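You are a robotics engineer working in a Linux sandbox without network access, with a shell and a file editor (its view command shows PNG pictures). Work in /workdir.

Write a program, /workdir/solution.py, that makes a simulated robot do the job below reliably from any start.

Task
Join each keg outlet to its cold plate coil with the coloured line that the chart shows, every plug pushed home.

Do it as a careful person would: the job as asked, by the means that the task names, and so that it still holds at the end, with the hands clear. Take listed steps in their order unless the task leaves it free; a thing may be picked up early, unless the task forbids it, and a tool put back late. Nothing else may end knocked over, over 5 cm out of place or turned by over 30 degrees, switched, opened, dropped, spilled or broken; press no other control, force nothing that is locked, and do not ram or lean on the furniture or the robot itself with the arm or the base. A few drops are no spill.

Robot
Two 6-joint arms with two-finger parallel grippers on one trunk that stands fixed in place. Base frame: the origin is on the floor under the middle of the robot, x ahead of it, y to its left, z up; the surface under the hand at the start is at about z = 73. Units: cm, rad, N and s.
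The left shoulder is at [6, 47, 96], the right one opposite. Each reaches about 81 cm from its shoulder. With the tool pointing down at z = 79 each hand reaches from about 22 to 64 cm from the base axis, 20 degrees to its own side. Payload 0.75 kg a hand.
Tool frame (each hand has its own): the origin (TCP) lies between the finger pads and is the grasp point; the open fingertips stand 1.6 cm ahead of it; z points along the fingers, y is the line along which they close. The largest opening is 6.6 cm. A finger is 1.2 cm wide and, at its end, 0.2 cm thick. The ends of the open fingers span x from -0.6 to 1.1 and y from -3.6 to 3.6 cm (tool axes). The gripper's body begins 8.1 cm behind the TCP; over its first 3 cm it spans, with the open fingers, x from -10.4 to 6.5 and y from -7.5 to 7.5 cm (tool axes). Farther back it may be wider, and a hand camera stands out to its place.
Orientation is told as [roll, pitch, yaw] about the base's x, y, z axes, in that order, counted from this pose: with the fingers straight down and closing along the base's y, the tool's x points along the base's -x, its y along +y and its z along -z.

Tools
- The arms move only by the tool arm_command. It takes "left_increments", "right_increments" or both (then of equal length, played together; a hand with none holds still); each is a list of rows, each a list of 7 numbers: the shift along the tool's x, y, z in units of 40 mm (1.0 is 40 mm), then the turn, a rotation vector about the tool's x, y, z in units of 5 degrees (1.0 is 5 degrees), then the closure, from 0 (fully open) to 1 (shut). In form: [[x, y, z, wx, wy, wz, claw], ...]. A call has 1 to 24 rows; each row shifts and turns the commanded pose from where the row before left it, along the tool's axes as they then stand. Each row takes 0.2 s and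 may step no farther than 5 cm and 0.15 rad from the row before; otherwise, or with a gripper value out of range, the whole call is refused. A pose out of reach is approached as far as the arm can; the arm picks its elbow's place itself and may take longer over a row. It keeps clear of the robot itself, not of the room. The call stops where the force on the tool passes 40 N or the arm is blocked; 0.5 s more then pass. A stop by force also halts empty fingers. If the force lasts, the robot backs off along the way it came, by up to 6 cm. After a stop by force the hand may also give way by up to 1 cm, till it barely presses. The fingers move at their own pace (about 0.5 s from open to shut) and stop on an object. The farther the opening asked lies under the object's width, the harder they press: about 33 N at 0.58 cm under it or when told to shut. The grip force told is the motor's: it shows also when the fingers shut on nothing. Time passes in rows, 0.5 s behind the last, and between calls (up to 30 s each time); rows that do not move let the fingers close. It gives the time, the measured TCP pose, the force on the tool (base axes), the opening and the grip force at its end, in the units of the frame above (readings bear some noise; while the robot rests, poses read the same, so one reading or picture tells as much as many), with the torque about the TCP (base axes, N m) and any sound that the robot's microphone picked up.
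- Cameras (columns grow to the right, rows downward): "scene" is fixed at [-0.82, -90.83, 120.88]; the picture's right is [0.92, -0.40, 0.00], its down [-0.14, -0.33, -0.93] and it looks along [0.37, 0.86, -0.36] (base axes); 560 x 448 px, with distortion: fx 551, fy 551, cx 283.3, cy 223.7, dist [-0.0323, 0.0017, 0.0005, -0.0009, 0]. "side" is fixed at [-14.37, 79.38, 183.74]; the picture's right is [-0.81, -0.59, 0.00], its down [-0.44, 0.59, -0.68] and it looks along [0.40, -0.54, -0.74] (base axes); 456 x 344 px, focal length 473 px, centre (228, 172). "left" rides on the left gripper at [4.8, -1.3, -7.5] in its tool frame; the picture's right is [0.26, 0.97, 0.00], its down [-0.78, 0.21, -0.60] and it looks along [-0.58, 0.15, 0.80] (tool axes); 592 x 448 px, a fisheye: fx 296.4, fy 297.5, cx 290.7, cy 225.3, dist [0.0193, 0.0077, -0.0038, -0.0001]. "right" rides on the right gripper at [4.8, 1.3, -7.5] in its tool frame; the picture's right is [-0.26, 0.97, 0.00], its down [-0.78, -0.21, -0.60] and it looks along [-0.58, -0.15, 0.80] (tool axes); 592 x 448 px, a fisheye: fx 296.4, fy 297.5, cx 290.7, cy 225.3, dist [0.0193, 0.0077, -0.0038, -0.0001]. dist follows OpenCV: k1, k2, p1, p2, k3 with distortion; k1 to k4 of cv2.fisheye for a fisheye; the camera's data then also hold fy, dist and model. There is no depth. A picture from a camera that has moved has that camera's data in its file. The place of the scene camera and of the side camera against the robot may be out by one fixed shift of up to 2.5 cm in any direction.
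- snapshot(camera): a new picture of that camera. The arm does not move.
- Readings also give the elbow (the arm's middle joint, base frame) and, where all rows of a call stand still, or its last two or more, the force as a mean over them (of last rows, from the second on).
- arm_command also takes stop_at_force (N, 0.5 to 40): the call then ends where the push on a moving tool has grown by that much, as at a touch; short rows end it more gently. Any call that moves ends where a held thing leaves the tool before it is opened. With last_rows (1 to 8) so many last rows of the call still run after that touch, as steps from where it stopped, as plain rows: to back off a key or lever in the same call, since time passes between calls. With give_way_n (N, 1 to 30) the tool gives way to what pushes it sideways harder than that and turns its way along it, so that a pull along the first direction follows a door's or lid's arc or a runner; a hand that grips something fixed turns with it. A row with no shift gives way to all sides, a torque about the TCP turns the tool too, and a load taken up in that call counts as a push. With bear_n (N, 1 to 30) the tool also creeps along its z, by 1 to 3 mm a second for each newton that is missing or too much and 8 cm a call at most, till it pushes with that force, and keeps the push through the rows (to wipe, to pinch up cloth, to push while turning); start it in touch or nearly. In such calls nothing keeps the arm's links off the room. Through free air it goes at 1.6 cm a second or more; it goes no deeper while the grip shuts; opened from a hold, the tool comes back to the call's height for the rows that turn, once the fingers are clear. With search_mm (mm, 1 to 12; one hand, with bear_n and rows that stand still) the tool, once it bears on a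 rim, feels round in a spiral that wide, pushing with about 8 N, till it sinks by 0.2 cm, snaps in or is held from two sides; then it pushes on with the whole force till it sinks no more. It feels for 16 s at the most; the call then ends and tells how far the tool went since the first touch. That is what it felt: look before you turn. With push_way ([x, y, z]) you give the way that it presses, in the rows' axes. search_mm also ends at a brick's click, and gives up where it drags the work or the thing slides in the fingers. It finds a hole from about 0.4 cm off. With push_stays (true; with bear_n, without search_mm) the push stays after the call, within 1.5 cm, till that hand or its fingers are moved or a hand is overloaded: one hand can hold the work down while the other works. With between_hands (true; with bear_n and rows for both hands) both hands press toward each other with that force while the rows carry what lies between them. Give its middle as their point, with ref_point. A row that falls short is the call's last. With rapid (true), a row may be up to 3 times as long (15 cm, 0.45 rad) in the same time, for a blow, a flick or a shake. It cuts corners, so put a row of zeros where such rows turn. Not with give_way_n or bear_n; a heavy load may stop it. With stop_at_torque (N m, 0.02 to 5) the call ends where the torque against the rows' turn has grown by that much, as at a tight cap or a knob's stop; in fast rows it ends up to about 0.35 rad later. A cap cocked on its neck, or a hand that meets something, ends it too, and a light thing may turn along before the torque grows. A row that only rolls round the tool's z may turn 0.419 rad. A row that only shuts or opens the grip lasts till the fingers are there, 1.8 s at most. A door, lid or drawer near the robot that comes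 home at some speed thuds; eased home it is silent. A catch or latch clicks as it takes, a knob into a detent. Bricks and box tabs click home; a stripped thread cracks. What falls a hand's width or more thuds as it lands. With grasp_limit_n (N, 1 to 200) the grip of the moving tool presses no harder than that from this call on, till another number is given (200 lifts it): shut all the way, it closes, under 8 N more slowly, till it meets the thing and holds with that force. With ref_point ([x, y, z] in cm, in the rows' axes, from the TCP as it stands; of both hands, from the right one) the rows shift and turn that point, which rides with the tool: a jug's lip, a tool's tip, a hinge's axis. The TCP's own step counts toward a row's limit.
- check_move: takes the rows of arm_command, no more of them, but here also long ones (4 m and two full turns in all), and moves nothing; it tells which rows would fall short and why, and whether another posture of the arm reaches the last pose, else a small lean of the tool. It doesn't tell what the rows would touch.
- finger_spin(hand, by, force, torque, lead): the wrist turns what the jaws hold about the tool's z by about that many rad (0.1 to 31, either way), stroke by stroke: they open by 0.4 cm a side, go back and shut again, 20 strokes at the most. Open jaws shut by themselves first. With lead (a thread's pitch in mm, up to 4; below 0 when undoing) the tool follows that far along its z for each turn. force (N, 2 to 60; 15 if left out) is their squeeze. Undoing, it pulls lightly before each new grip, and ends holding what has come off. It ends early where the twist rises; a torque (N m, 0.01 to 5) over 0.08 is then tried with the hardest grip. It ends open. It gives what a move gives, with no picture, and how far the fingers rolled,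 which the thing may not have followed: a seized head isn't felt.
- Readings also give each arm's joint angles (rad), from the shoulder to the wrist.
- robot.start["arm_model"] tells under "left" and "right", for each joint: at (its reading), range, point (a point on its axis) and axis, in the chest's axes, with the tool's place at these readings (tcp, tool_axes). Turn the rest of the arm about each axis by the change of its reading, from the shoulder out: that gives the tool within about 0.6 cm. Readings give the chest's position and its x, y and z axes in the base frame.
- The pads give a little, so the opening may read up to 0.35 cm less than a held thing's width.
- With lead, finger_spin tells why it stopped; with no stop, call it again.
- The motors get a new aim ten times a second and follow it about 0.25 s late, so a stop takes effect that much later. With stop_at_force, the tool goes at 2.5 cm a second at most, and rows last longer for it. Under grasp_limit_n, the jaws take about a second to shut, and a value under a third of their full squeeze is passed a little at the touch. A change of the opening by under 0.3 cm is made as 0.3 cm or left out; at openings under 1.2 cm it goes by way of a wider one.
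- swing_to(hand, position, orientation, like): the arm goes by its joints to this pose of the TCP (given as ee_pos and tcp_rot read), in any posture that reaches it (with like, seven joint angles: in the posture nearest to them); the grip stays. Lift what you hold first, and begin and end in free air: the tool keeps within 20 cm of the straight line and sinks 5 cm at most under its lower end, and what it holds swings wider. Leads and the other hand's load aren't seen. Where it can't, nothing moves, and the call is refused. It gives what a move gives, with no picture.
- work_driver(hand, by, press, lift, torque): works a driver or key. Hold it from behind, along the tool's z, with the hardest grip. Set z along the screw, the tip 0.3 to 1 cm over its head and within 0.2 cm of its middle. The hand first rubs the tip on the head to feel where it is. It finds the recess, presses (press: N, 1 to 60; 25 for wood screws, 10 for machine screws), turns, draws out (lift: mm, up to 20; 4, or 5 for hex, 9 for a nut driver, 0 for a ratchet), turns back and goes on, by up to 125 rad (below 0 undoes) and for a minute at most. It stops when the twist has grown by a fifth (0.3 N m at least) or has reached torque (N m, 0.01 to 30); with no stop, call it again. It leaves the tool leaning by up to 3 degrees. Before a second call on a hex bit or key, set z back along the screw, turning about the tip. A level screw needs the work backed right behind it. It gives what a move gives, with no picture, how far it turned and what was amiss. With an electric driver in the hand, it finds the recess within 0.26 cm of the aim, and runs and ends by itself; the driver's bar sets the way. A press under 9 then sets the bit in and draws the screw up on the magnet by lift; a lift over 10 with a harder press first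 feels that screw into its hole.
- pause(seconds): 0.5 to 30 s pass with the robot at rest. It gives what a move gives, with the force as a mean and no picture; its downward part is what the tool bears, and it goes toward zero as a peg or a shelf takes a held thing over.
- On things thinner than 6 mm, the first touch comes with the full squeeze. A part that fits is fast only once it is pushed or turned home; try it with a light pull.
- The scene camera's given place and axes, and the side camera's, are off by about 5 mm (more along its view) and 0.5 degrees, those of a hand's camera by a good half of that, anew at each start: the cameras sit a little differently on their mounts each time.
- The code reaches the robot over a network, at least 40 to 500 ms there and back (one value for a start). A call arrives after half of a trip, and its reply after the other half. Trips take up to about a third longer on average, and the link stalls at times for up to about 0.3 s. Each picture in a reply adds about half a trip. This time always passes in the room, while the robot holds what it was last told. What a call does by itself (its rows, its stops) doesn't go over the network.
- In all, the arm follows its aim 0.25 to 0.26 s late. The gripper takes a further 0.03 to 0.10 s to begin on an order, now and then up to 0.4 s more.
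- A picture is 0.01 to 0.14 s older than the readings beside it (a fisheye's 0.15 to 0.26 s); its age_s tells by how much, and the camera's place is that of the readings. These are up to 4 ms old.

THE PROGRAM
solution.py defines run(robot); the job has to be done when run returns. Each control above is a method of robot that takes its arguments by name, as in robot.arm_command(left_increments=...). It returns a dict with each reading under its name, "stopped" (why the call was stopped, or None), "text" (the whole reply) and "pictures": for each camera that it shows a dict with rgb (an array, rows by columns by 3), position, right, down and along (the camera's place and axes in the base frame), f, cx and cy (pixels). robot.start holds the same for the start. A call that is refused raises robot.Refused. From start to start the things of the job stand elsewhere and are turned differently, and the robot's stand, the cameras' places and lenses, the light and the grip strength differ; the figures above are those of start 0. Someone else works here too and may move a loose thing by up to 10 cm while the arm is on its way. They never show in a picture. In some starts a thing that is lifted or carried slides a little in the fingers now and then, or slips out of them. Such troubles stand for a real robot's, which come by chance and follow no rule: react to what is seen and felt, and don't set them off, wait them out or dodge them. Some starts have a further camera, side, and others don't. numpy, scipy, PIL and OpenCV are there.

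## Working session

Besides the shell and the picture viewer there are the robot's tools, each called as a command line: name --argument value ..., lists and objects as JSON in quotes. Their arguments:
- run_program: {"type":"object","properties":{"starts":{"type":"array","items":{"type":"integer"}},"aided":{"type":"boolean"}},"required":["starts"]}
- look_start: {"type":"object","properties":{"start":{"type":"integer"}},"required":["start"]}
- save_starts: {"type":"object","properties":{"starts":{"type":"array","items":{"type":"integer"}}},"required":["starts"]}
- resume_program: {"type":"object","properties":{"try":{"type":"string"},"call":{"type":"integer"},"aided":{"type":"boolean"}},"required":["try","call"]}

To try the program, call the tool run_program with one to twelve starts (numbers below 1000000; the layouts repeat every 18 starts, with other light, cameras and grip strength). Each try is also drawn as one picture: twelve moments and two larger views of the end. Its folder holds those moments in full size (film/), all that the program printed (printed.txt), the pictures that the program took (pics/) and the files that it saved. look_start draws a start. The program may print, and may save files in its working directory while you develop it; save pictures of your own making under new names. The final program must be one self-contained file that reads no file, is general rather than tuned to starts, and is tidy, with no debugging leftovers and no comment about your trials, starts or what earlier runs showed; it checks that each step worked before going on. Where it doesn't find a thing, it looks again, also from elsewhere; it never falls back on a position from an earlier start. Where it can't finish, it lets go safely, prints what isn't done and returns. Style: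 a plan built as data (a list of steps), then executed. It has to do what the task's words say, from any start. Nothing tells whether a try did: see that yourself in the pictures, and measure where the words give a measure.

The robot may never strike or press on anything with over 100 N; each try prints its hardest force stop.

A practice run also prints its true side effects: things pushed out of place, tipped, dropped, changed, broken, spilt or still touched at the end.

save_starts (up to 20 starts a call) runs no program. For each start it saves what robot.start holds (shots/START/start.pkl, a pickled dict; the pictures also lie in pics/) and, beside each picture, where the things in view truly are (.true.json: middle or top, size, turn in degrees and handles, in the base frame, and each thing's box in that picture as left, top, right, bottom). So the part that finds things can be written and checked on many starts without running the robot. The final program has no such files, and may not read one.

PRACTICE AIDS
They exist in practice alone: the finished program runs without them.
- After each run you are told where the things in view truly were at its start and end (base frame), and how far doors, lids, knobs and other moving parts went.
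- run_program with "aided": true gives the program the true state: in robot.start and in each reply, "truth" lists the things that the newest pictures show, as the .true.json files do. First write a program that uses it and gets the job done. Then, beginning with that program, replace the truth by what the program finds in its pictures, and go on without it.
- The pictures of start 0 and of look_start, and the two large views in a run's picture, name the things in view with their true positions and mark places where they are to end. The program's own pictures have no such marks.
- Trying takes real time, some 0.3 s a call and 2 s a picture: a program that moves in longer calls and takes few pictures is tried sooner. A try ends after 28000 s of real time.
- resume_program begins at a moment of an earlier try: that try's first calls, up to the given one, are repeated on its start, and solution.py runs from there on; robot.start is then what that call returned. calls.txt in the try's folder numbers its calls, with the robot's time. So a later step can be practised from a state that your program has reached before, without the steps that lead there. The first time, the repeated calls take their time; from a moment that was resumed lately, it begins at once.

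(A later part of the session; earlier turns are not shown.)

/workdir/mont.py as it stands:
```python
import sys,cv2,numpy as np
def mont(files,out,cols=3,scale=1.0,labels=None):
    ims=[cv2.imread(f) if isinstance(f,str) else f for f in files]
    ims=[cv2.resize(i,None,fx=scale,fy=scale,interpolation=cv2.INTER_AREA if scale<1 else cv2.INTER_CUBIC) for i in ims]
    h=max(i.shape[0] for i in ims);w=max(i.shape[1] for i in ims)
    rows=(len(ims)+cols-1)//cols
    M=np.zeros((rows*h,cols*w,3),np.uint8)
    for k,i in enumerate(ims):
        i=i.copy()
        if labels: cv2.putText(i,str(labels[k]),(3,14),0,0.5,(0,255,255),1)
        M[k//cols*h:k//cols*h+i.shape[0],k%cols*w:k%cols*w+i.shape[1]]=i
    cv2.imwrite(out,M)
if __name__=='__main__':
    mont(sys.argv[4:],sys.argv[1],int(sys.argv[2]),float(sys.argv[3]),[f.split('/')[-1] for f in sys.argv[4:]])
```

```bash
cd /workdir; wc -l src/*.py; cat src/e_job.py
```

```text
  391 src/a_core.py
  410 src/b_vision.py
  113 src/c_chart.py
  114 src/d_grasp.py
  704 src/e_job.py
 1732 total
# ---------------------------------------------------------------- the job

TRAVEL_HEIGHT = 13.0  # of the tool above the table
TRIES_PER_PLUG = 12
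MISHAPS_AT_MOST = 30
HANDS_APART = 22.0  # both hands work at once only if they are this far apart
TAUT = 10.0  # a carried line that pulls this hard has caught on something
SAG = 0.05  # a plug that is aimed at a socket comes to rest this much lower
STRAYED = 0.7  # a pin this far off a socket's axis is not in it
HOME_WITHIN = 0.13  # the widest gap to the socket that a picture may show of a plug that is home
PUSHES = [(10, 0), (14, 0), (17, 0), (19, 0), (18, 3), (22, 0), (20, 5)]  # the force ahead, and a wiggle round it

# Places to look from: the tool's x, its y and its height above the table, then yaw and pitch.
# They are written for the left hand and mirrored for the right one.
ASIDE = (30, 33, 33, 0, -12)
TABLE_VIEWS = [(28, 6, 27, -20, -2), (35, 24, 27, 30, -16)]
MORE_TABLE_VIEWS = [(38, 21, 30, 90, 0), (40, 8, 24, 0, -5), (42, 8, 22, 60, -10), (42, 36, 26, 60, -10),
                    (29, 22, 24, 90, 0), (40, 28, 24, -80, 0)]
OTHER_BOX_VIEW = (38, 6, 27, -35, -40)
BOX_VIEWS = [(36, 14, 24, 0, -35), (33, 20, 22, 0, -42), (33, 8, 26, 0, -40), (39, 24, 22, 0, -42)]
CHART_VIEWS = [(38, 22, 40, 0, -44), (42, 16, 39, 0, -39), (44, 30, 37, 0, -41), (34, 26, 39, 0, -49),
               (34, 14, 40, 15, -45), (36, 34, 40, -10, -44)]


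@dataclass(eq=False)
class Step:
    """Put an end of this line home in this socket."""
    colour: str
    column: str
    socket: Socket
    placed: bool = False  # its pin is in the socket
    done: bool = False  # and it is home
    misses: list = field(default_factory=list)  # the grasps that have failed since the plug was last laid down
    tries: int = 0
    surprise: float = 0.0  # how much worse its grasp has looked from close by than from afar

    @property
    def name(self):
        return f"the {self.colour} line's plug for its {self.column}"

    @property
    def mouth(self):
        return self.socket.box.sockets[self.socket.number]

    def discouragement(self, point, on_cord):
        """What the failed grasps add to the cost of another, so that it is tried in a new way or place."""
        alike = [miss for miss in self.misses if miss.on_cord == on_cord]
        return sum(2.5 + 4 * (on_cord and length(miss.pose.p - point) < 4) for miss in alike)


class Job:
    def __init__(self, robot):
        self.setbacks = (Trouble, robot.Refused, ValueError, cv2.error)  # the last two come from fits that fail
        self.sounds = []
        self.arms = [Arm(robot, hand, self.sounds) for hand in SIDE]
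        self.table = TABLE_Z
        self.boxes = []
        self.plan = []
        self.views = []
        self.phantoms = []  # finds that were not there on a closer look
        self.inspected = False

    def heard(self, sound):
        return any(sound in line for line in self.sounds)

    def forget(self, sound):
        self.sounds[:] = [line for line in self.sounds if sound not in line]

    # ---- looking round

    def outlook(self, arm, place):
        x, y, height, yaw, pitch = place
        return Pose(np.array([x, y * arm.side, self.table + height]), attitude(yaw * arm.side, pitch))

    def overhead(self, arm, pose, height=TRAVEL_HEIGHT):
        """A pose raised to at least this height above the table, if the arm reaches there."""
        raised = shifted(pose, max(0.0, self.table + height - pose.p[2]) * UP)
        return pose if arm.posture(raised) is None else raised

    def travel(self, arm, goal):
        """Go to a pose by a way that stays above the boxes and the lines."""
        way = [self.overhead(arm, end) for end in (arm.pose, goal) if end.p[2] < self.table + TRAVEL_HEIGHT - 1]
        if not arm.move(*way, goal, rest=2):
            raise Trouble(f"the {arm.hand} arm was held up on its way")

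    def look_from(self, arm, pose):
        arm.opening = FULL_OPENING
        self.travel(arm, pose)
        return arm.look()

    def park(self, arm):
        if length(arm.pose.p - self.outlook(arm, ASIDE).p) > 3:
            self.travel(arm, self.outlook(arm, ASIDE))

    def park_all(self):
        for arm in self.arms:
            self.park(arm)

    def overview(self, arms):
        return [self.look_from(arm, self.outlook(arm, place)) for arm in arms for place in TABLE_VIEWS]

    def facing(self, arm, box):
        """A close place from which a hand's camera sees all of a box's sockets and labels."""
        return Pose(box.middle - 10.5 * box.inward + 11.5 * UP, attitude(box.yaw, -40, -8 * arm.side))

    def find_box(self, arm):
        """Find the row of sockets on an arm's side; gives the box and the view that shows it."""
        for place in BOX_VIEWS:
            view = self.look_from(arm, self.outlook(arm, place))
            rows = find_rows(view, Box(np.array([place[0] + 17.0, place[1] * arm.side, self.table + 4]), 0.0, 5.0))
            rows = [row for row in rows if row[2, 1] * arm.side > 0]
            if rows:
                row = max(rows, key=lambda row: row[2, 1] * arm.side)
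                return Box(row.mean(0), 0.0, length(row[0] - row[-1]) / 4), view
        raise Trouble(f"no row of sockets was found on the {arm.hand}")

    def survey(self):
        """Find the boxes and calibrate the arms on them and on the plugs; gives views of the boxes' faces."""
        self.park_all()
        for _ in range(3):
            self.boxes, self.views, upright = [], [], []
            for arm in self.arms:
                arm.offsets, arm.mount_error = np.zeros(6), np.zeros(6)
                box, view = self.find_box(arm)
                self.boxes.append(box)
                poses = self.facing(arm, box), self.outlook(arm, OTHER_BOX_VIEW)
                upright += [view] + [self.look_from(arm, pose) for pose in poses]
                self.views += self.overview([arm]) + [self.look_from(arm, self.outlook(arm, MORE_TABLE_VIEWS[0]))]
            plugs = plug_sightings(self.views + upright, TABLE_Z, self.boxes)
            calibrate(self.arms, self.boxes, row_sightings(upright, self.boxes), plugs)
            rings = ring_sightings(self.views + upright, self.boxes)
            self.table, miss = calibrate(self.arms, self.boxes, rings, plugs)
            if miss < 0.7 and len(rings) >= 20:
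                return upright
        raise Trouble("the pictures of the boxes do not agree")

    def read_wiring(self, label_views):
        entries = {}
        for place, (arm, box) in product(CHART_VIEWS, zip(self.arms, self.boxes)):
            entries.update(read_chart(self.look_from(arm, self.outlook(arm, place)), box, self.table))
            self.park(arm)
            sockets = len(entries) == len(COLOURS) * len(COLUMNS) and wiring(entries, label_views, self.boxes)
            if sockets:
                return sockets
        raise Trouble("the chart could not be read")

    def make_plan(self):
        """Two steps for each line. The lines nearest the boxes come first, as the others will cover them."""
        sockets = self.read_wiring(self.survey())
        plugs = self.loose_plugs(self.views)

        def distance(colour):
            own = [min(box.distance(p.centre * [1, 0, 1] + box.middle * LEFT) for box in self.boxes)
                   for p in plugs if p.colour == colour]
            return np.mean(own) + min(own) if own else 30.0

        self.plan = [Step(colour, column, sockets[colour, column])
                     for colour, column in product(sorted(COLOURS, key=distance), COLUMNS)]

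    def loose_plugs(self, views):
        """The plugs that lie on the table, each from its best view."""
        left = {colour: 2 - sum(s.placed for s in self.plan if s.colour == colour) for colour in COLOURS}
        seen = [p for view in views for p in find_plugs(view, self.table, self.boxes, [c for c in left if left[c]])]
        plugs = []
        for plug in sorted(seen, key=lambda p: length(p.centre - p.view.eye) / 100 - p.score):
            known = any(same(plug, p, 5) for p in plugs) or any(same(plug, p, 3) for p in self.phantoms)
            if left[plug.colour] and not known and not self.is_seated(plug):
                left[plug.colour] -= 1
                plugs.append(plug)
        return plugs

    def is_seated(self, plug):
        """Whether a find is only a plug in its socket, seen against the table."""
        sight = unit(plug.centre - plug.view.eye)
        return any(length(np.cross(s.mouth - back * s.socket.box.inward - plug.view.eye, sight)) < 1.8
                   for s in self.plan if s.placed and s.colour == plug.colour for back in (1.5, 4.0))

    def other_end(self, step):
        return next(s for s in self.plan if s.colour == step.colour and s is not step)

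    def plug_for(self, step, plugs):
        """The loose end that is meant for a step's socket, or None."""
        other = self.other_end(step)
        own = sorted((p for p in plugs if p.colour == step.colour), key=lambda p: (other.mouth - step.mouth) @ p.centre)
        if len(own) == 1 and not other.placed and length(own[0].centre - other.mouth) < length(own[0].centre - step.mouth):
            return None
        return own[0] if own else None

    # ---- choosing a grasp

    @cache
    def plugging_roll(self, arm, step):
        """The least roll toward its own side with which an arm can push a plug home there, or None."""
        box = step.socket.box
        for roll in -arm.side * np.arange(0, 36, 5):
            if arm.reaches(holding(step.mouth - box.inward, attitude(box.yaw, LEAN, roll)), elbow=0.95):
                return roll
        return None

    def plugger(self, step):
        own = self.arms[self.boxes.index(step.socket.box)]
        return min(self.arms, key=lambda arm: (self.plugging_roll(arm, step) is None, arm is not own))

    def clearance(self, pose, approach, opening):
        """How near the hand comes to a box or a seated plug on its way down to a pose."""
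        points = np.concatenate([pose.p + lift * approach + hand_points(opening) @ pose.R.T for lift in (0, 2.5, 5)])
        gaps = [box.distance(points).min() for box in self.boxes]
        for step in (s for s in self.plan if s.placed):
            seated = step.mouth - np.arange(0, 5.1, 0.7)[:, None] * step.socket.box.inward
            gaps.append(length(points[:, None] - seated).min() - PLUG_RADIUS)
        return min(gaps)

    def holds_on(self, step, plug, views):
        """Where a plug could be got at: by its body, by the cord behind it or, unseen, by the cord's far end."""
        if plug is not None:
            yield Hold(7.0 * is_covered(plug), plug.at(GRIP_AT), plug.axis, PLUG_RADIUS, plug)
            for point, axis in cord_spots(plug.view, step.colour, self.table, self.boxes):
                tail = length(point - plug.centre)
                if 3.8 < tail < 26 and (point - plug.centre) @ plug.axis < -2:
                    yield Hold(3 + 0.25 * tail, point, axis * np.sign(axis @ plug.axis), CORD_RADIUS, plug)
            return
        root = self.other_end(step).mouth
        for view in views if self.other_end(step).placed else []:
            for point, axis in cord_spots(view, step.colour, self.table, self.boxes):
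                axis, tail = axis * np.sign(axis @ (point - root)), max(LINE_LENGTH - 1.1 * length(point - root), 5.0)
                guess = Plug(step.colour, point + min(tail, 30.0) * axis, axis, 0.0, view)
                yield Hold(10 + 0.25 * tail, point, axis, CORD_RADIUS, guess)

    def best_grasp(self, step, plug, views, arms):
        """The least awkward way to take hold of a step's plug, or None."""
        pluggers = [arm for arm in arms if self.plugging_roll(arm, step) is not None]
        options = []
        for hold in self.holds_on(step, plug, views):
            on_cord = hold.radius == CORD_RADIUS
            room = elbow_room(hold, self.table)
            opening = 2 * (hold.radius + np.clip(room - 0.7, 0.4, 1.4 if on_cord else 0.7))
            crowded = np.interp(room, (0.0, 0.5, 0.9, 1.4), (12, 8, 1.2, 0)) + step.discouragement(hold.point, on_cord)
            for arm, flip, pitch, roll in product(arms, (0, 180), (LEAN, LEAN + 5, 0), (0, -10, 10, -20, 20, -28, 28)):
                if on_cord and (abs(roll) > 10 or pitch == LEAN + 5):
                    continue
                direct = not on_cord and arm in pluggers and not flip and pitch < 0 and abs(roll) <= 10
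                yaw = (bearing(hold.axis) + flip + 180) % 360 - 180
                pose = grasp_pose(hold.point, attitude(yaw, pitch, roll), opening, max(self.table, hold.point[2] - 1.3))
                awkward = (3 * (not direct) + abs(roll) / 14 + flip / 360 + abs(pitch - LEAN * direct) / 30
                           + max(0.0, -hold.point[1] * arm.side) / 20 + 2.5 * max(0.0, BODY_MARGIN - wrist_of(pose)[0]))
                approach = attitude(yaw, 0, roll) @ -UP
                cost = hold.cost + crowded + awkward
                options.append(Grasp(cost, step, arm, pose, approach, opening, hold.plug, on_cord, direct))
        return next(filter(self.is_feasible, sorted(options, key=lambda grasp: grasp.cost)[:800]), None)

    def is_feasible(self, grasp):
        arm, pose = grasp.arm, grasp.pose
        return (self.clearance(pose, grasp.approach, grasp.opening) > 0.45 and arm.reaches(pose)
                and arm.reaches(shifted(pose, HOVER * grasp.approach)) and arm.clears_body(pose))

    def look_for(self, steps):
        """The loose plugs, from new pictures; more are taken while a plug for these steps doesn't show.

        If it never does, the finds that were dismissed count again at the next look."""
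        self.views = self.overview(self.arms)
        plugs = self.loose_plugs(self.views)
        for place, arm in product(MORE_TABLE_VIEWS, self.arms):
            if any(self.plug_for(step, plugs) is None for step in steps) and arm.reaches(self.outlook(arm, place)):
                self.park_all()
                self.views.append(self.look_from(arm, self.outlook(arm, place)))
                plugs = self.loose_plugs(self.views)
        if any(self.plug_for(step, plugs) is None for step in steps):
            self.phantoms.clear()
        return plugs

    def line_grasps(self, steps, plugs):
        """How awkward a line is, and the grasps for the next go at it.

        An end that lies badly is moved first. Then each hand takes one end, so that neither is
        dragged under the other lines or off the table while the first is plugged in."""
        grasps = [self.best_grasp(step, self.plug_for(step, plugs), self.views, self.arms) for step in steps]
        cost = max(grasp.cost if grasp else 30.0 for grasp in grasps)
        grasps = sorted(filter(None, grasps), key=lambda grasp: (grasp.direct, -grasp.cost))
        if len(grasps) == 2 and not grasps[0].direct and grasps[0].step.tries >= 4 + grasps[1].step.tries:
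< truncated lines 286-404 >
...t < 0.35:
            raise Trouble("the plug is not seen in the fingers")
        return view, Plug(held.colour, (plug.centre - tool.p) @ tool.R, plug.axis @ tool.R)

    def carry(self, grasps, goals):
        """Take what the hands hold over the other lines to these poses, and back again if a line goes taut."""
        ways = {}
        for arm, goal in zip((grasp.arm for grasp in grasps), goals):
            here = arm.pose
            first = self.overhead(arm, shifted(here, 0.12 * (goal.p - here.p)))
            ways[arm] = [self.overhead(arm, here, HOVER + 2), first, self.overhead(arm, goal), goal]
        arrived = move(ways, rest=2, stop_at_force=TAUT)
        self.check_grips(grasps)
        if not arrived:
            for grasp in grasps:
                grasp.step.misses.append(grasp)
            move({arm: way[1::-1] for arm, way in ways.items()})
            raise Trouble("the line has caught on something")

    def resting_place(self, grasp):
        """The pose at which a grasp should let go, for the plug to lie free and well inside the table."""
        _, step, arm, pose, _, _, plug, _, _ = grasp
        other = self.other_end(step)
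        room = free_space(self.views, self.table, self.boxes, step.colour)
        side = np.sign(step.mouth[1] - other.mouth[1])
        tether = 0.76 * (LINE_LENGTH - length(pose.p - plug.centre)) if other.placed else np.inf
        options = []
        for x, y, yaw in product(np.arange(28, 47, 2.0), np.arange(-44, 45, 2.0), side * np.array([90, 60, 30, 0])):
            spot = np.array([x, y, self.table + PLUG_RADIUS])
            swing = (yaw - bearing(plug.axis) + 180) % 360 - 180
            R = turn(np.radians(swing) * UP)
            goal = Pose(spot + R @ (pose.p - plug.centre), R @ pose.R)
            if length(goal.p - other.mouth) < tether:
                free = room((spot + np.arange(-4, 3.1, 1)[:, None] * level(yaw))[None]).min()
                near = abs(length(spot - plug.centre) - 9) / 6 + max(0.0, 34 - x) / 3
                hauled_in = (46 - goal.p[0]) / 2  # an end that is not seen may hang over the table's edge
                cost = 2 * max(0.0, 4 - free) + abs(swing) / 50 + max(0.0, 14 - y * side) / 4
                options.append((cost + (near if plug.score else hauled_in), goal, holding(spot, attitude(yaw, LEAN))))
        takers = [a for a in self.arms if self.plugging_roll(a, step) is not None]
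        for _, goal, regrasp in sorted(options, key=lambda option: option[0]):
            goal = grasp_pose(goal.p, goal.R, 1.5, self.table)
            if (min(wrist_of(goal)[0], wrist_of(regrasp)[0] - 2) > BODY_MARGIN
                    and self.clearance(goal, UP, 3.0) > 1.5 and self.clearance(regrasp, UP, 3.0) > 1.5 and arm.reaches(goal)
                    and any(a.reaches(regrasp, elbow=0.7) for a in takers) and arm.clears_body(goal)):
                return goal
        raise Trouble("there is no free place for the plug")

    def lay_down(self, grasp):
        """Carry what a grasp has taken to a free place and let it go there."""
        arm, goal = grasp.arm, self.resting_place(grasp)
        self.carry([grasp], [shifted(goal, max(6.0, 0.6 * length(grasp.pose.p - grasp.plug.centre)) * UP)])
        arm.move(shifted(goal, 3 * UP), stride=1.5, stop_at_force=TAUT)
        arm.move(shifted(goal, 0.3 * UP), stride=0.5, stop_at_force=8)
        self.let_go(arm)
        self.phantoms.clear()
        grasp.step.misses.clear()

    def let_go(self, arm):
        """Open the fingers a little and draw them back the way they point."""
        arm.grip(max(arm.width, 1.6) + 1.2)
        here = arm.pose
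        back = unit(UP - here.R[:, 2])
        arm.move(shifted(here, 2.5 * back), stride=1.0)
        arm.move(shifted(here, HOVER * back), rest=2)

    # ---- plugging in

    def lined_up(self, step, arm, held, mouth, gap):
        """The pose that puts the held plug on a socket's axis, its tip this far from the mouth."""
        box = step.socket.box
        R = attitude(box.yaw, lean_for(held), self.plugging_roll(arm, step))
        return Pose(mouth + SAG * UP - gap * box.inward - R @ held.at(PLUG_TIP), R)

    def waiting_place(self, step, arm, held):
        return shifted(self.lined_up(step, arm, held, step.mouth, 5.5), 0.5 * UP)

    def line_up(self, step, arm, held):
        """Bring a plug's tip to its socket's mouth by sight; gives the plug and the mouth, or None if it has tipped."""
        mouth = step.mouth
        for gap in (3.6, 1.9):
            arm.move(self.lined_up(step, arm, held, mouth, gap), stride=1.0, rest=2)
            view, held = self.sight(arm, held)
            ring = find_mouth(view, step.socket.box, step.mouth)
            mouth = mouth if ring is None else ring
            if not is_level(held):
                return held, None
        for gap in (1.0, 0.4):
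            arm.move(self.lined_up(step, arm, held, mouth, gap), stride=0.5, rest=2)
        return held, mouth

    def tip(self, arm, held):
        tool = arm.pose
        return tool.p + tool.R @ held.at(PLUG_TIP)

    def depth(self, step, arm, held, mouth):
        """How far the pin is in. It is not in at all if the hand has strayed from the socket's axis."""
        way = self.tip(arm, held) - mouth
        depth = way @ step.socket.box.inward
        return depth if length(way - depth * step.socket.box.inward) < STRAYED else min(depth, 0.0)

    def enter(self, step, arm, held, mouth):
        """Creep forward till the plug bears on something."""
        idle = arm.force
        for _ in range(12):
            arm.move(self.lined_up(step, arm, held, mouth, -self.depth(step, arm, held, mouth) - 0.3), stride=0.3, rest=2)
            if (idle - arm.force) @ step.socket.box.inward > 6 or self.heard("snap"):
                break

    def push_home(self, step, arm, held, mouth, idle, feel):
        """Push till the plug snaps home: harder as the pin gets deeper, with no load to the side to jam it.

        With feel, the hand first feels round for the way in, bearing with that force."""
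        box = step.socket.box
        if feel and not self.heard("snap"):
            self.ease(arm, held)
            arm.play([arm.reading], rest=24, bear_n=feel, search_mm=5, push_way=[float(v) for v in box.inward @ arm.pose.R])
            arm.play([arm.reading], rest=3)
        for push, wiggle in PUSHES:
            if self.heard("snap") or self.depth(step, arm, held, mouth) < push / 22 - 0.2:
                break
            lacking = push * box.inward - (idle - arm.force)
            circle = [wiggle * (np.cos(a) * box.across + np.sin(a) * UP) for a in np.linspace(0, 2 * np.pi, 9) if wiggle]
            if not arm.press([0.9 * lacking, *np.diff([0 * UP, *circle, 0 * UP], axis=0)], self.tip(arm, held)):
                break
        if self.heard("snap"):
            arm.press([0.7 * (15 * box.inward - (idle - arm.force))], self.tip(arm, held))
        self.ease(arm, held)
        return self.heard("snap")

    def ease(self, arm, held):
        """Take the load off the arm, so that it does not jump when the fingers open."""
        for _ in range(4):
            if length(arm.force) < 3:
                break
            arm.press([0.9 * arm.force], self.tip(arm, held))

    def plug_in(self, step, arm, held):
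        """Bring the pin into its socket, push, let go and check; False if the plug needs another grip to get in."""
        for _ in range(3):
            held, mouth = self.line_up(step, arm, held)
            if mouth is None:
                break
            self.forget("snap")
            idle = arm.force
            self.enter(step, arm, held, mouth)
            on_rim = self.depth(step, arm, held, mouth) < 0.5
            step.done = self.push_home(step, arm, held, mouth, idle, feel=10 * on_rim)
            step.placed = step.done or self.depth(step, arm, held, mouth) > 0.85
            if step.placed:
                self.let_go(arm)
                self.inspect(step, arm)
                self.park(arm)
                return True
            arm.play([arm.reading], rest=2)
            for back in (1.0, 2.5):
                arm.move(shifted(arm.pose, -back * step.socket.box.inward), stride=0.5)
        return False

    # ---- checking

    def seat_pose(self, step, arm, gap):
        """The pose that holds a plug which stands this far short of home."""
        box = step.socket.box
        point = step.mouth - (PLUG_PARTS[1, 2] - GRIP_AT + gap) * box.inward
        return holding(point, attitude(box.yaw, LEAN, self.plugging_roll(arm, step)))

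    def check_seat(self, step, arm):
        """How far a plug stands short of home: infinite if the socket is empty, None if it can't be seen."""
        box, arm.opening, empty = step.socket.box, 5.0, 0
        for back, aside in ((0, 0), (3, 1.5), (1.5, -1.5)):
            self.travel(arm, shifted(self.seat_pose(step, arm, back), HOVER * UP + aside * box.across))
            view = arm.look()
            gap = find_seated(view, step.colour, box, step.mouth)
            if gap is not None:
                return gap
            empty += find_mouth(view, box, step.mouth) is not None
        return np.inf if empty > 1 else None

    def reseat(self, step, arm, gap, feel):
        """Grip a plug where it stands in its socket and push it on; True if it snaps home."""
        pose, inward = self.seat_pose(step, arm, gap), step.socket.box.inward
        arm.opening = 2.9
        self.travel(arm, shifted(pose, -4 * pose.R[:, 2]))
        for height in (2.0, 0.8, -0.3):
            arm.move(shifted(pose, -height * pose.R[:, 2]), stride=0.5, rest=2, stop_at_force=8)
        arm.grip(0.0)
        self.forget("snap")
        if self.holds(arm):
            tool, centre = arm.pose, step.mouth - (PLUG_PARTS[1, 2] + gap) * inward
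            held = Plug(step.colour, (centre - tool.p) @ tool.R, inward @ tool.R)
            self.push_home(step, arm, held, step.mouth, 0 * UP, feel)
        self.let_go(arm)
        return self.heard("snap")

    def inspect(self, step, arm):
        """Look at a step's socket. Push its plug on if it is not home; take the step up again if it is out."""
        for feel in (0, 13, 0, 17, None):
            gap = self.check_seat(step, arm)
            if gap is not None:
                step.placed = gap < np.inf
                step.done = gap < HOME_WITHIN and (step.done or feel != 0)
            if step.done or not step.placed or feel is None:
                return
            step.done = self.reseat(step, arm, 0.5 if gap is None else gap, feel)

    def inspect_all(self):
        self.forget("pop")
        self.park_all()
        for arm in self.arms:
            for step in sorted((s for s in self.plan if s.tries and self.plugger(s) is arm), key=lambda s: s.mouth[1]):
                self.inspect(step, arm)
            self.park(arm)
        self.inspected = True

    # ---- running the plan

    def put_down(self, arm):
        """Put what the hand holds on the table below it, and lift the hand clear."""
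        if arm.opening == 0 and arm.width > 0.2:
            here = arm.pose
            low = grasp_pose(here.p, here.R, 3.0, self.table)
            for back in np.arange(0, 14, 2.0):
                goal = Pose(np.r_[here.p[:2], low.p[2] + 0.4] - back * AHEAD, here.R)
                if self.clearance(goal, UP, 3.0) > 5 or here.p[2] < goal.p[2] + 1:
                    break
            if arm.posture(goal) is not None:
                arm.move(Pose(np.r_[goal.p[:2], here.p[2]], goal.R), stride=1.5)
                arm.move(goal, stride=0.5, stop_at_force=8)
        if arm.opening == 0 or arm.pose.p[2] < self.table + HOVER:
            self.let_go(arm)

    def clear_hand(self, arm):
        """Let go of everything and park the arm."""
        for action in (self.put_down, self.park):
            try:
                action(arm)
            except self.setbacks as trouble:
                print(f"The {arm.hand} hand may not be clear: {trouble}.")

    def clear_hands(self, but=None):
        for arm in self.arms:
            if arm is not but:
                self.clear_hand(arm)

    def work(self, grasps):
        """One go at a line: its plugs end in their sockets, or one in a place where it is easier to take."""
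        self.park_all()
        taken, plugs = [], []
        for grasp in map(self.aim_grasp, grasps):
            if not grasp.direct:
                self.clear_hands(but=grasp.arm)
                self.take(grasp)
                self.lift([grasp])
                return self.lay_down(grasp)
            plugs.append(self.take(grasp))
            taken.append(grasp)
        self.lift(taken)
        hands = [(grasp, self.sight(grasp.arm, held)[1]) for grasp, held in zip(taken, plugs)]
        unfit = [grasp for grasp, held in hands if not is_firm(held)]
        if not unfit:
            self.carry(taken, [self.waiting_place(grasp.step, grasp.arm, held) for grasp, held in hands])
            for grasp, held in hands:
                try:
                    if not self.plug_in(grasp.step, grasp.arm, held):
                        unfit.append(grasp)
                except self.setbacks as trouble:
                    print(f"Trouble with {grasp.step.name}: {trouble}.")
                    self.clear_hand(grasp.arm)
        if unfit:
            self.clear_hands(but=unfit[0].arm)
            self.lay_down(unfit[0])

    def open_steps(self):
        return [step for step in self.plan if not step.placed and step.tries < TRIES_PER_PLUG]

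    def execute(self):
        """Work through the plan. All plugs are looked at again at the end, and when one is heard to pop."""
        mishaps = 0
        while (self.open_steps() or not self.inspected) and mishaps < MISHAPS_AT_MOST:
            steps = []
            try:
                if self.heard("pop") or not self.open_steps():
                    self.inspect_all()
                    continue
                steps, grasps = self.choose()
                if not grasps:
                    for step in steps:
                        step.tries, step.surprise = step.tries + 4, step.surprise + 10
                    raise Trouble("no way to take it was found")
                self.inspected = False
                self.work(grasps)
            except self.setbacks as trouble:
                print(f"Trouble with {f'the {steps[0].colour} line' if steps else 'looking round'}: {trouble}.")
                mishaps += 1
                self.clear_hands()


def run(robot):
    job = Job(robot)
    try:
        job.make_plan()
        job.execute()
    except Exception as trouble:  # whatever went wrong, the hands have to let go safely
        print(f"The work stops here: {trouble}.")
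    job.clear_hands()
    undone = [step.name for step in job.plan if not step.done] if job.plan else ["all of the lines"]
    print("Not done: " + "; ".join(undone) + "." if undone else "All ten plugs are home.")
```

```bash
cd /workdir; ls runs/030_start5002 | head -20; ls runs/030_start5002/film; tail -130 runs/030_start5002/calls.txt | cut -c1-260
```

```text
calls.txt
film
film.png
pics
printed.txt
solution.py
00_0s.png
01_39s.png
02_92s.png
03_125s.png
04_191s.png
05_281s.png
06_394s.png
07_553s.png
08_757s.png
09_886s.png
10_1040s.png
11_1184s.png
519 978.5 s arm_command
520 980.3 s arm_command
521 981.7 s arm_command
522 985.5 s arm_command
523 985.6 s snapshot
524 985.9 s check_move
525 988.5 s arm_command
526 989.4 s arm_command
527 990.3 s arm_command
528 992.1 s arm_command
529 993.5 s arm_command
530 995.0 s arm_command
531 996.4 s arm_command
532 997.7 s arm_command
533 999.1 s arm_command
534 1003.3 s arm_command
535 1004.1 s arm_command
536 1006.1 s arm_command
537 1007.8 s arm_command
538 1009.0 s arm_command
539 1010.4 s arm_command
540 1014.2 s arm_command
541 1017.2 s arm_command
542 1017.4 s snapshot
543 1020.4 s arm_command
544 1020.5 s snapshot
545 1023.6 s arm_command
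546 1023.7 s snapshot
547 1026.8 s arm_command
548 1026.9 s snapshot
549 1027.6 s check_move
550 1027.7 s check_move
551 1029.7 s arm_command
552 1031.8 s arm_command
553 1036.6 s arm_command
554 1036.7 s snapshot
555 1037.0 s check_move
556 1039.5 s arm_command
557 1040.5 s arm_command
558 1041.4 s arm_command
559 1043.2 s arm_command
560 1044.7 s arm_command
561 1048.5 s arm_command
562 1048.6 s snapshot
563 1048.9 s check_move
564 1051.4 s arm_command
565 1052.5 s arm_command
566 1053.5 s arm_command
567 1055.2 s arm_command
568 1056.6 s arm_command
569 1058.2 s arm_command
570 1058.3 s snapshot
571 1058.6 s snapshot
572 1075.4 s arm_command
573 1077.4 s arm_command
574 1079.0 s arm_command
575 1079.1 s snapshot
576 1080.9 s arm_command
577 1081.0 s snapshot
578 1082.6 s arm_command
579 1084.0 s arm_command
580 1085.5 s arm_command
581 1086.9 s arm_command
582 1088.3 s arm_command
583 1089.7 s arm_command
584 1091.2 s arm_command
585 1092.6 s arm_command
586 1094.0 s arm_command
587 1095.5 s arm_command
588 1097.9 s arm_command
589 1099.9 s arm_command
590 1101.8 s arm_command
591 1103.0 s arm_command
592 1106.6 s arm_command
593 1108.0 s arm_command
594 1109.2 s arm_command
595 1110.7 s arm_command
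596 1111.9 s arm_command
597 1113.3 s arm_command
598 1114.5 s arm_command
599 1114.6 s snapshot
600 1118.6 s arm_command
601 1120.2 s arm_command
602 1120.3 s snapshot
603 1122.1 s arm_command
604 1122.2 s snapshot
605 1123.8 s arm_command
606 1125.2 s arm_command
607 1126.6 s arm_command
608 1128.0 s arm_command
609 1129.5 s arm_command
610 1130.9 s arm_command
611 1132.1 s arm_command
612 1133.3 s arm_command
613 1134.7 s arm_command
614 1136.7 s arm_command
615 1138.6 s arm_command
616 1140.2 s arm_command
617 1141.8 s arm_command
618 1143.0 s arm_command
619 1145.4 s arm_command
620 1146.7 s arm_command
621 1148.1 s arm_command
622 1149.3 s arm_command
623 1150.7 s arm_command
624 1151.9 s arm_command
625 1152.0 s snapshot
626 1155.4 s arm_command
627 1159.4 s arm_command
628 1159.5 s snapshot
629 1161.2 s arm_command
630 1161.3 s snapshot
631 1163.1 s arm_command
632 1163.2 s snapshot
633 1164.9 s arm_command
634 1165.0 s snapshot
635 1166.6 s arm_command
636 1166.7 s snapshot
637 1170.0 s arm_command
638 1173.2 s arm_command
639 1173.4 s snapshot
640 1174.9 s arm_command
641 1175.0 s snapshot
642 1176.6 s arm_command
643 1176.7 s snapshot
644 1178.2 s arm_command
645 1178.3 s snapshot
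646 1179.9 s arm_command
647 1180.0 s snapshot
648 1183.7 s arm_command
```

```bash
cd /workdir; ls runs/030_start777780 runs/030_start777780/film; ls runs/030_start777780/pics | tail -24; cat runs/030_start777780/printed.txt; cat sh.py; cat replay.py
```

```text
runs/030_start777780:
calls.txt
film
film.png
pics
printed.txt
solution.py

runs/030_start777780/film:
00_0s.png
01_54s.png
02_89s.png
03_142s.png
04_208s.png
05_257s.png
06_366s.png
07_463s.png
08_645s.png
09_885s.png
10_982s.png
11_1146s.png
652_right.json
652_right.png
675_right.json
675_right.png
678_left.json
678_left.png
680_left.json
680_left.png
682_left.json
682_left.png
684_left.json
684_left.png
686_left.json
686_left.png
689_right.json
689_right.png
691_right.json
691_right.png
693_right.json
693_right.png
695_right.json
695_right.png
697_right.json
697_right.png
All ten plugs are home.
from replay import *
ns=[int(a) for a in sys.argv[2].split(',')]
sheet(sys.argv[1],ns,cols=int(sys.argv[3]) if len(sys.argv)>3 else 2,scale=float(sys.argv[4]) if len(sys.argv)>4 else 1.0,gain=1.25)
import pickle,sys,time,glob
from mont import mont
import numpy as np
np.set_printoptions(precision=2, suppress=True, linewidth=170)
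exec(''.join(open(f).read() for f in sorted(glob.glob('/workdir/src/[a-d]_*.py'))))
def load(run):
    D=pickle.load(open(f'/workdir/runs/{run}/log.pkl','rb'))
    class R: start=D['start']
    arms={h:Arm(R,h,[]) for h in SIDE}; V=[]
    for L in D['log']:
        a=arms[L['h']]; a.note(L['r']); v=View(a,L['pic']); v.tag=L['tag']; v.truth=L['truth']; V.append(v)
    return arms,V
def true_plug(v,p):
    return min((np.array(t['centre']) for t in v.truth if t['name']==p.colour+' line plug'),key=lambda t:length(t-p.centre),default=np.zeros(3))
def load2(run):
    D=pickle.load(open(f'/workdir/runs/{run}/views.pkl','rb'))
    class R: start=D['start']
    arms={h:Arm(R,h,[]) for h in SIDE}; V=[]
    last={}
    for L in D['views']: last[L['h']]=L
    for h,L in last.items(): arms[h].offsets=L['offsets']; arms[h].mount_error=L['mount_error']
    for L in D['views']:
        a=arms[L['h']]; a.reading=Pose(*L['reading']); a.angles=L['angles']; a.width=L['width']
        pic=dict(L['pic']); pic['rgb']=cv2.imdecode(pic['rgb'],1)
        v=View(a,pic); v.n=L['n']; v.ctx=L['ctx']; v.truth=L['truth']; V.append(v)
    return arms,V,[Box(*b) for b in D['boxes']],D['table']
def save(name,img): cv2.imwrite('/workdir/v/'+name,np.clip(np.nan_to_num(img),0,255).astype(np.uint8)[...,::-1] if img.ndim==3 else np.clip(np.nan_to_num(img),0,255).astype(np.uint8))
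def sheet(run,ns,cols=2,scale=1.0,name='a.png',gain=1.0):
    D=pickle.load(open(f'/workdir/runs/{run}/views.pkl','rb')); W={L['n']:L for L in D['views']}; ims=[]
    for n in ns:
        n=min(W,key=lambda k:abs(k-n)); im=cv2.imdecode(W[n]['pic']['rgb'],1)[::-1,::-1].copy()
        im=cv2.resize(np.clip(im*float(gain),0,255).astype(np.uint8),None,fx=scale,fy=scale,interpolation=cv2.INTER_AREA)
        cv2.putText(im,f"{n} {W[n]['h'][0]} {W[n]['ctx'][-1:]}",(5,16),0,0.5,(255,255,0),1); ims.append(im)
    while len(ims)%cols: ims.append(0*ims[0])
    save(name,np.vstack([np.hstack(ims[i:i+cols]) for i in range(0,len(ims),cols)]))
def true_plugs(v,boxes):
    """true plugs mapped to the calibrated frame"""
    mid=(boxes[0].middle+boxes[1].middle)/2
    d=boxes[0].middle-boxes[1].middle; R=turn((np.arctan2(d[1],d[0])-np.pi/2)*UP)
    T=np.array([53.46,5*round(mid[1]/5),77.5]); out=[]
    for t in v.truth:
        if t['name'].endswith('line plug'):
            c=t['name'].split()[0]; ctr=np.array(t['centre'])
            L=[u for u in v.truth if u['name']==c+' beer line']
            if not L: continue
            e=min(np.array(L[0]['corners']),key=lambda e:length(e-ctr))
            out.append(Plug(c,R@(ctr-T)+mid,R@unit(ctr-e),length(ctr-e)))
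    return out
def maskimg(v):
    C=dict(green=(0,200,0),orange=(255,128,0),black=(0,0,0),yellow=(255,255,0),blue=(0,0,255),grey=(255,255,255))
    im=np.full(v.rgb.shape,128.)
    for k,c in C.items(): im[v.masks[k]>0.5]=c
    return im
def load3(run,dev,names):
    """views of a final-build run, with the calibration of a dev run on the same start"""
    import json
    from PIL import Image
    arms,V,boxes,table=load2(dev); out=[]
    for name,width in names:
        a=arms[name.split('_')[1]]; J=json.load(open(f'/workdir/runs/{run}/pics/{name}.json'))
        J=dict(J); J['rgb']=np.array(Image.open(f'/workdir/runs/{run}/pics/{name}.png').convert('RGB')); J['position']=np.array(J['position'])
        m=[v for v in V if v.arm is a][-1].mount
        A=Rotation.from_matrix(np.array([J[k] for k in ('right','down','along')]).T).as_matrix()
        R=A@m.R.T; a.reading=Pose(J['position']-R@m.p,R); a.angles=a.chain.inverse(a.reading); a.width=width
        v=View(a,J); v.n=int(name.split('_')[0]); out.append(v)
    return arms,out,boxes,table
```

```bash
cd /workdir; ls runs/030_start5002/pics/*.png | tail -14; python - <<'E'
import cv2,numpy as np,glob
for run in ('030_start5002','030_start777780'):
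    fs=sorted(glob.glob(f'/workdir/runs/{run}/pics/*.png'))[-10:]
    ims=[]
    for f in fs:
        im=cv2.imread(f)[::-1,::-1].copy()
        im=np.clip(im*1.25,0,255).astype(np.uint8)
        im=cv2.resize(im,None,fx=0.66,fy=0.66,interpolation=cv2.INTER_AREA)
        cv2.putText(im,f.split('/')[-1],(5,16),0,0.5,(0,255,255),1); ims.append(im)
    cv2.imwrite(f'/workdir/v/{run}.png',np.vstack([np.hstack(ims[:5]),np.hstack(ims[5:])]))
E
```

```text
runs/030_start5002/pics/652_left.png
runs/030_start5002/pics/655_right.png
runs/030_start5002/pics/657_right.png
runs/030_start5002/pics/678_right.png
runs/030_start5002/pics/682_left.png
runs/030_start5002/pics/684_left.png
runs/030_start5002/pics/686_left.png
runs/030_start5002/pics/688_left.png
runs/030_start5002/pics/690_left.png
runs/030_start5002/pics/693_right.png
runs/030_start5002/pics/695_right.png
runs/030_start5002/pics/697_right.png
runs/030_start5002/pics/699_right.png
runs/030_start5002/pics/701_right.png
```

View /workdir/v/030_start5002.png

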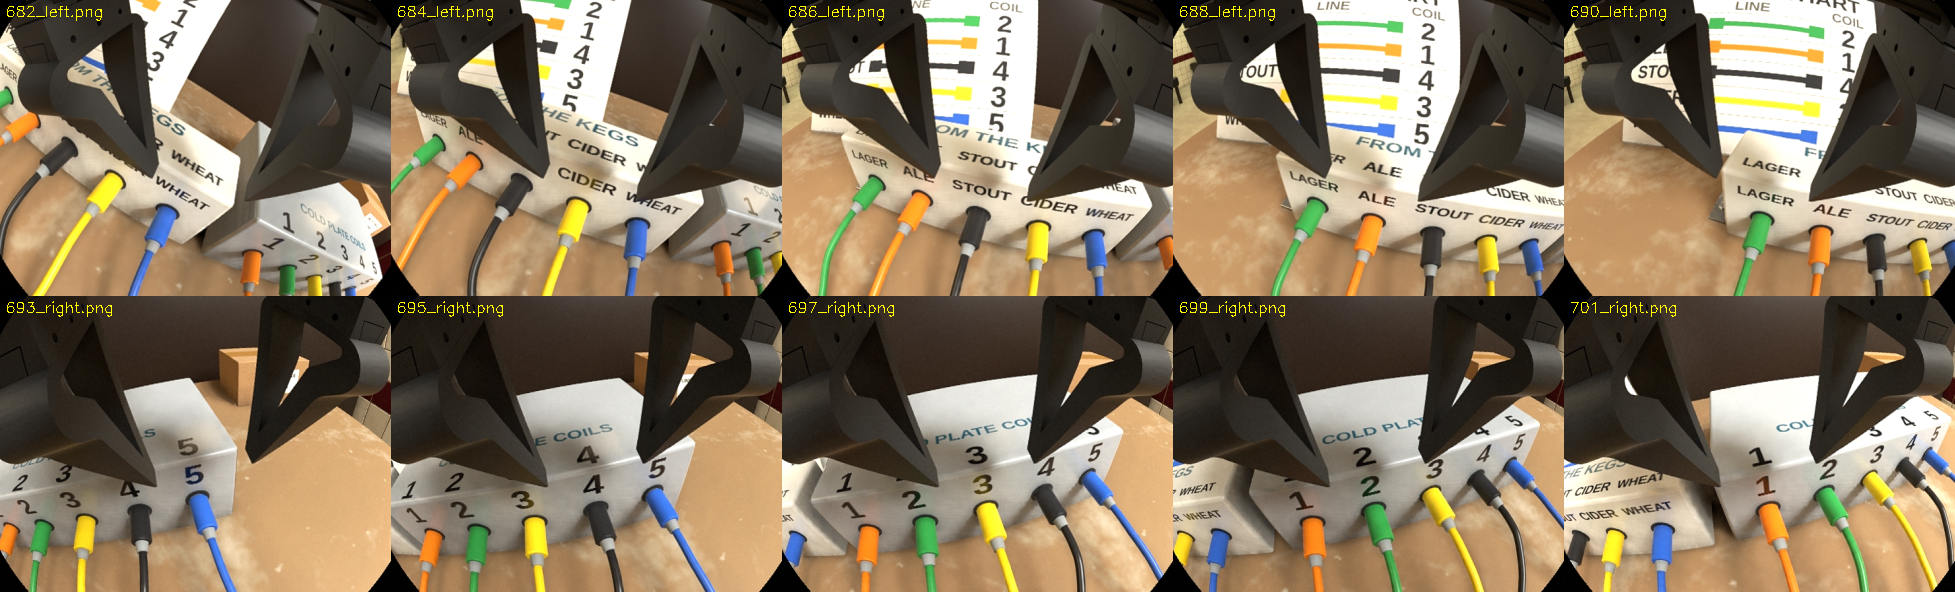

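View /workdir/v/030_start777780.png

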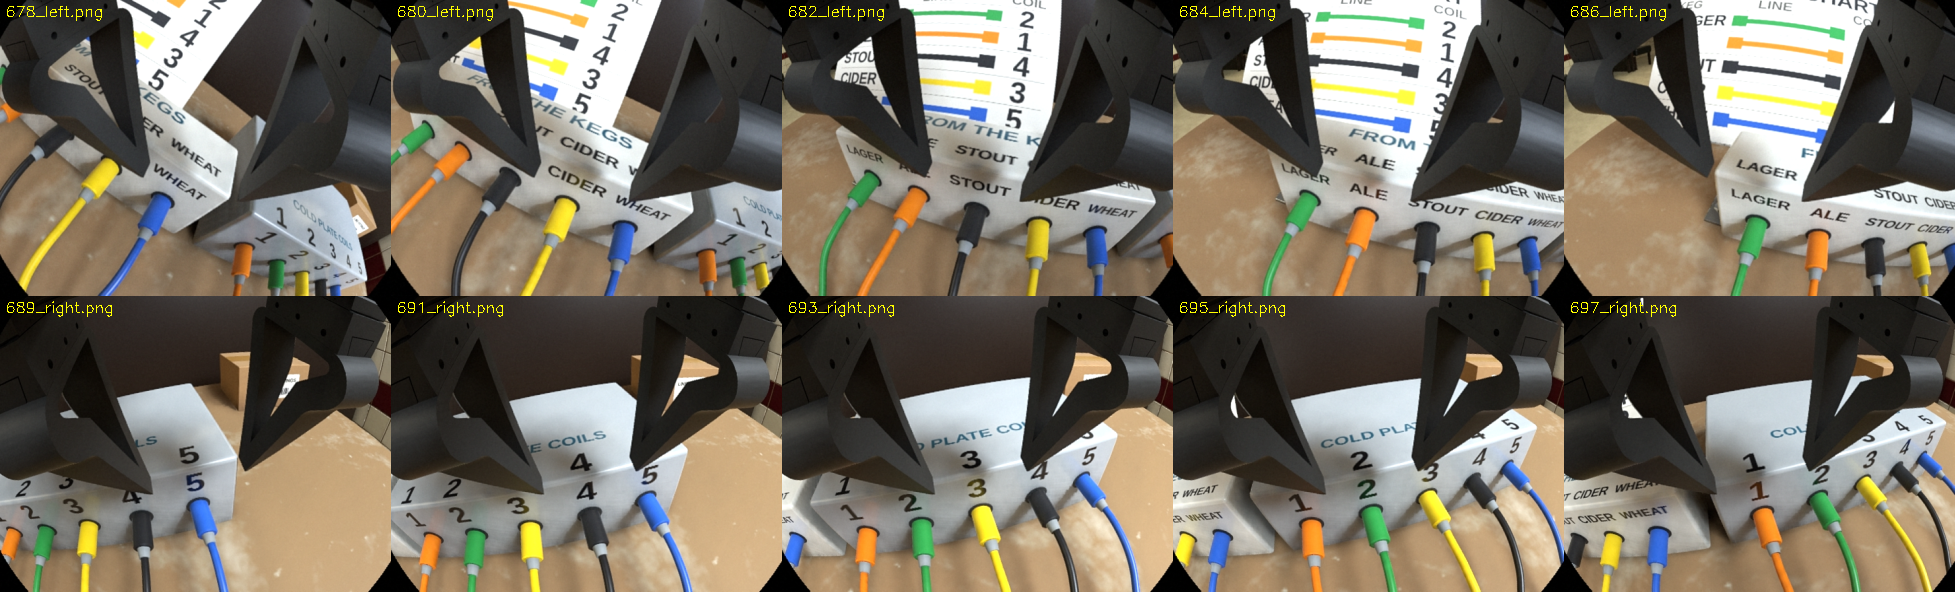

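```bash
cd /workdir; sed -n '/^def find_seated/,/^def [a-z_]*(/p' src/b_vision.py; grep -n "PLUG_PARTS" src/a_core.py src/b_vision.py | head; python - <<'E'
import cv2,numpy as np,glob
rows=[]
runs=['030_start5002','030_start777780','030_start5003','030_start5005']
for run in runs:
    fs=sorted(glob.glob(f'/workdir/runs/{run}/pics/*.png'))[-5:]
    ims=[]
    for f,(cx,cy) in zip(fs,[(305,325),(400,325),(465,295),(510,270),(535,255)]):
        im=cv2.imread(f)[::-1,::-1].copy()
        im=np.clip(im*1.25,0,255).astype(np.uint8)
        im=im[cy-50:cy+50,cx-45:cx+45]
        im=cv2.resize(im,None,fx=3.6,fy=3.6,interpolation=cv2.INTER_CUBIC)
        cv2.putText(im,run[9:]+' '+f.split('/')[-1],(5,16),0,0.5,(0,255,255),1); ims.append(im)
    rows.append(np.hstack(ims[:4]))
cv2.imwrite('/workdir/v/a.png',np.vstack(rows))
E
```

```text
def find_seated(view, colour, box, expected):
    """How far a plug of this colour stands short of home, or None if none is seen there.

    It is measured from the arc of the socket's ring that shows above the plug."""
    arc = np.radians(np.arange(-100, 101, 8))[:, None]
    radial = np.cos(arc) * UP + np.sin(arc) * box.across
    mouths = box.face(expected, 1.9, 1.5, 0.03).reshape(-1, 1, 3)
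    outside, inside = (view.sample(view.brightness, mouths + (RING_RADIUS + way) * radial) for way in (0.09, -0.09))
    rims = np.tanh((outside - inside) / 0.6).mean(1)
    mouth = mouths[rims.argmax(), 0]
    home = Plug(colour, mouth - PLUG_PARTS[1, 2] * box.inward, box.inward)
    gaps, yaws = np.array(list(product(np.arange(-0.3, PIN_LENGTH, 0.04), np.arange(-0.15, 0.16, 0.015)))).T
    turns = Rotation.from_rotvec(yaws[:, None] * UP).as_matrix()
    centres = mouth - (PLUG_PARTS[1, 2] + gaps[:, None]) * (turns @ box.inward)
    support = edge_support(view, home, centres - home.centre, turns, 1.2, front=0.8)
    best = support.argmax()
    is_there = rims.max() > 0.6 and support[best] > 0.55 and shows_colour(view, replace(home, centre=centres[best]))
    return float(gaps[best]) if is_there else None


def same(a, b, within):
src/b_vision.py:102:PLUG_PARTS = np.array([[-2.7, 0.40, -1.9, 0.48], [-1.9, 0.785, 1.1, 0.785], [1.1, 0.29, 2.7, 0.29]])
src/b_vision.py:104:PLUG_TIP = PLUG_PARTS[2, 2]
src/b_vision.py:105:PIN_LENGTH = PLUG_TIP - PLUG_PARTS[2, 0]
src/b_vision.py:148:    for part, (start, start_r, end, end_r) in enumerate(PLUG_PARTS):
src/b_vision.py:154:            on_body = part != 1 and PLUG_PARTS[1, 0] <= along <= PLUG_PARTS[1, 2]
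src/b_vision.py:167:    for start, start_r, end, end_r in [*PLUG_PARTS, (PLUG_PARTS[0, 0] - 1.5, CORD_RADIUS, PLUG_PARTS[0, 0], CORD_RADIUS)]:
src/b_vision.py:218:        lowest = min(centre[2] + along * axis[2] - radius for along, radius in PLUG_PARTS.reshape(-1, 2))
src/b_vision.py:334:    home = Plug(colour, mouth - PLUG_PARTS[1, 2] * box.inward, box.inward)
src/b_vision.py:337:    centres = mouth - (PLUG_PARTS[1, 2] + gaps[:, None]) * (turns @ box.inward)
```

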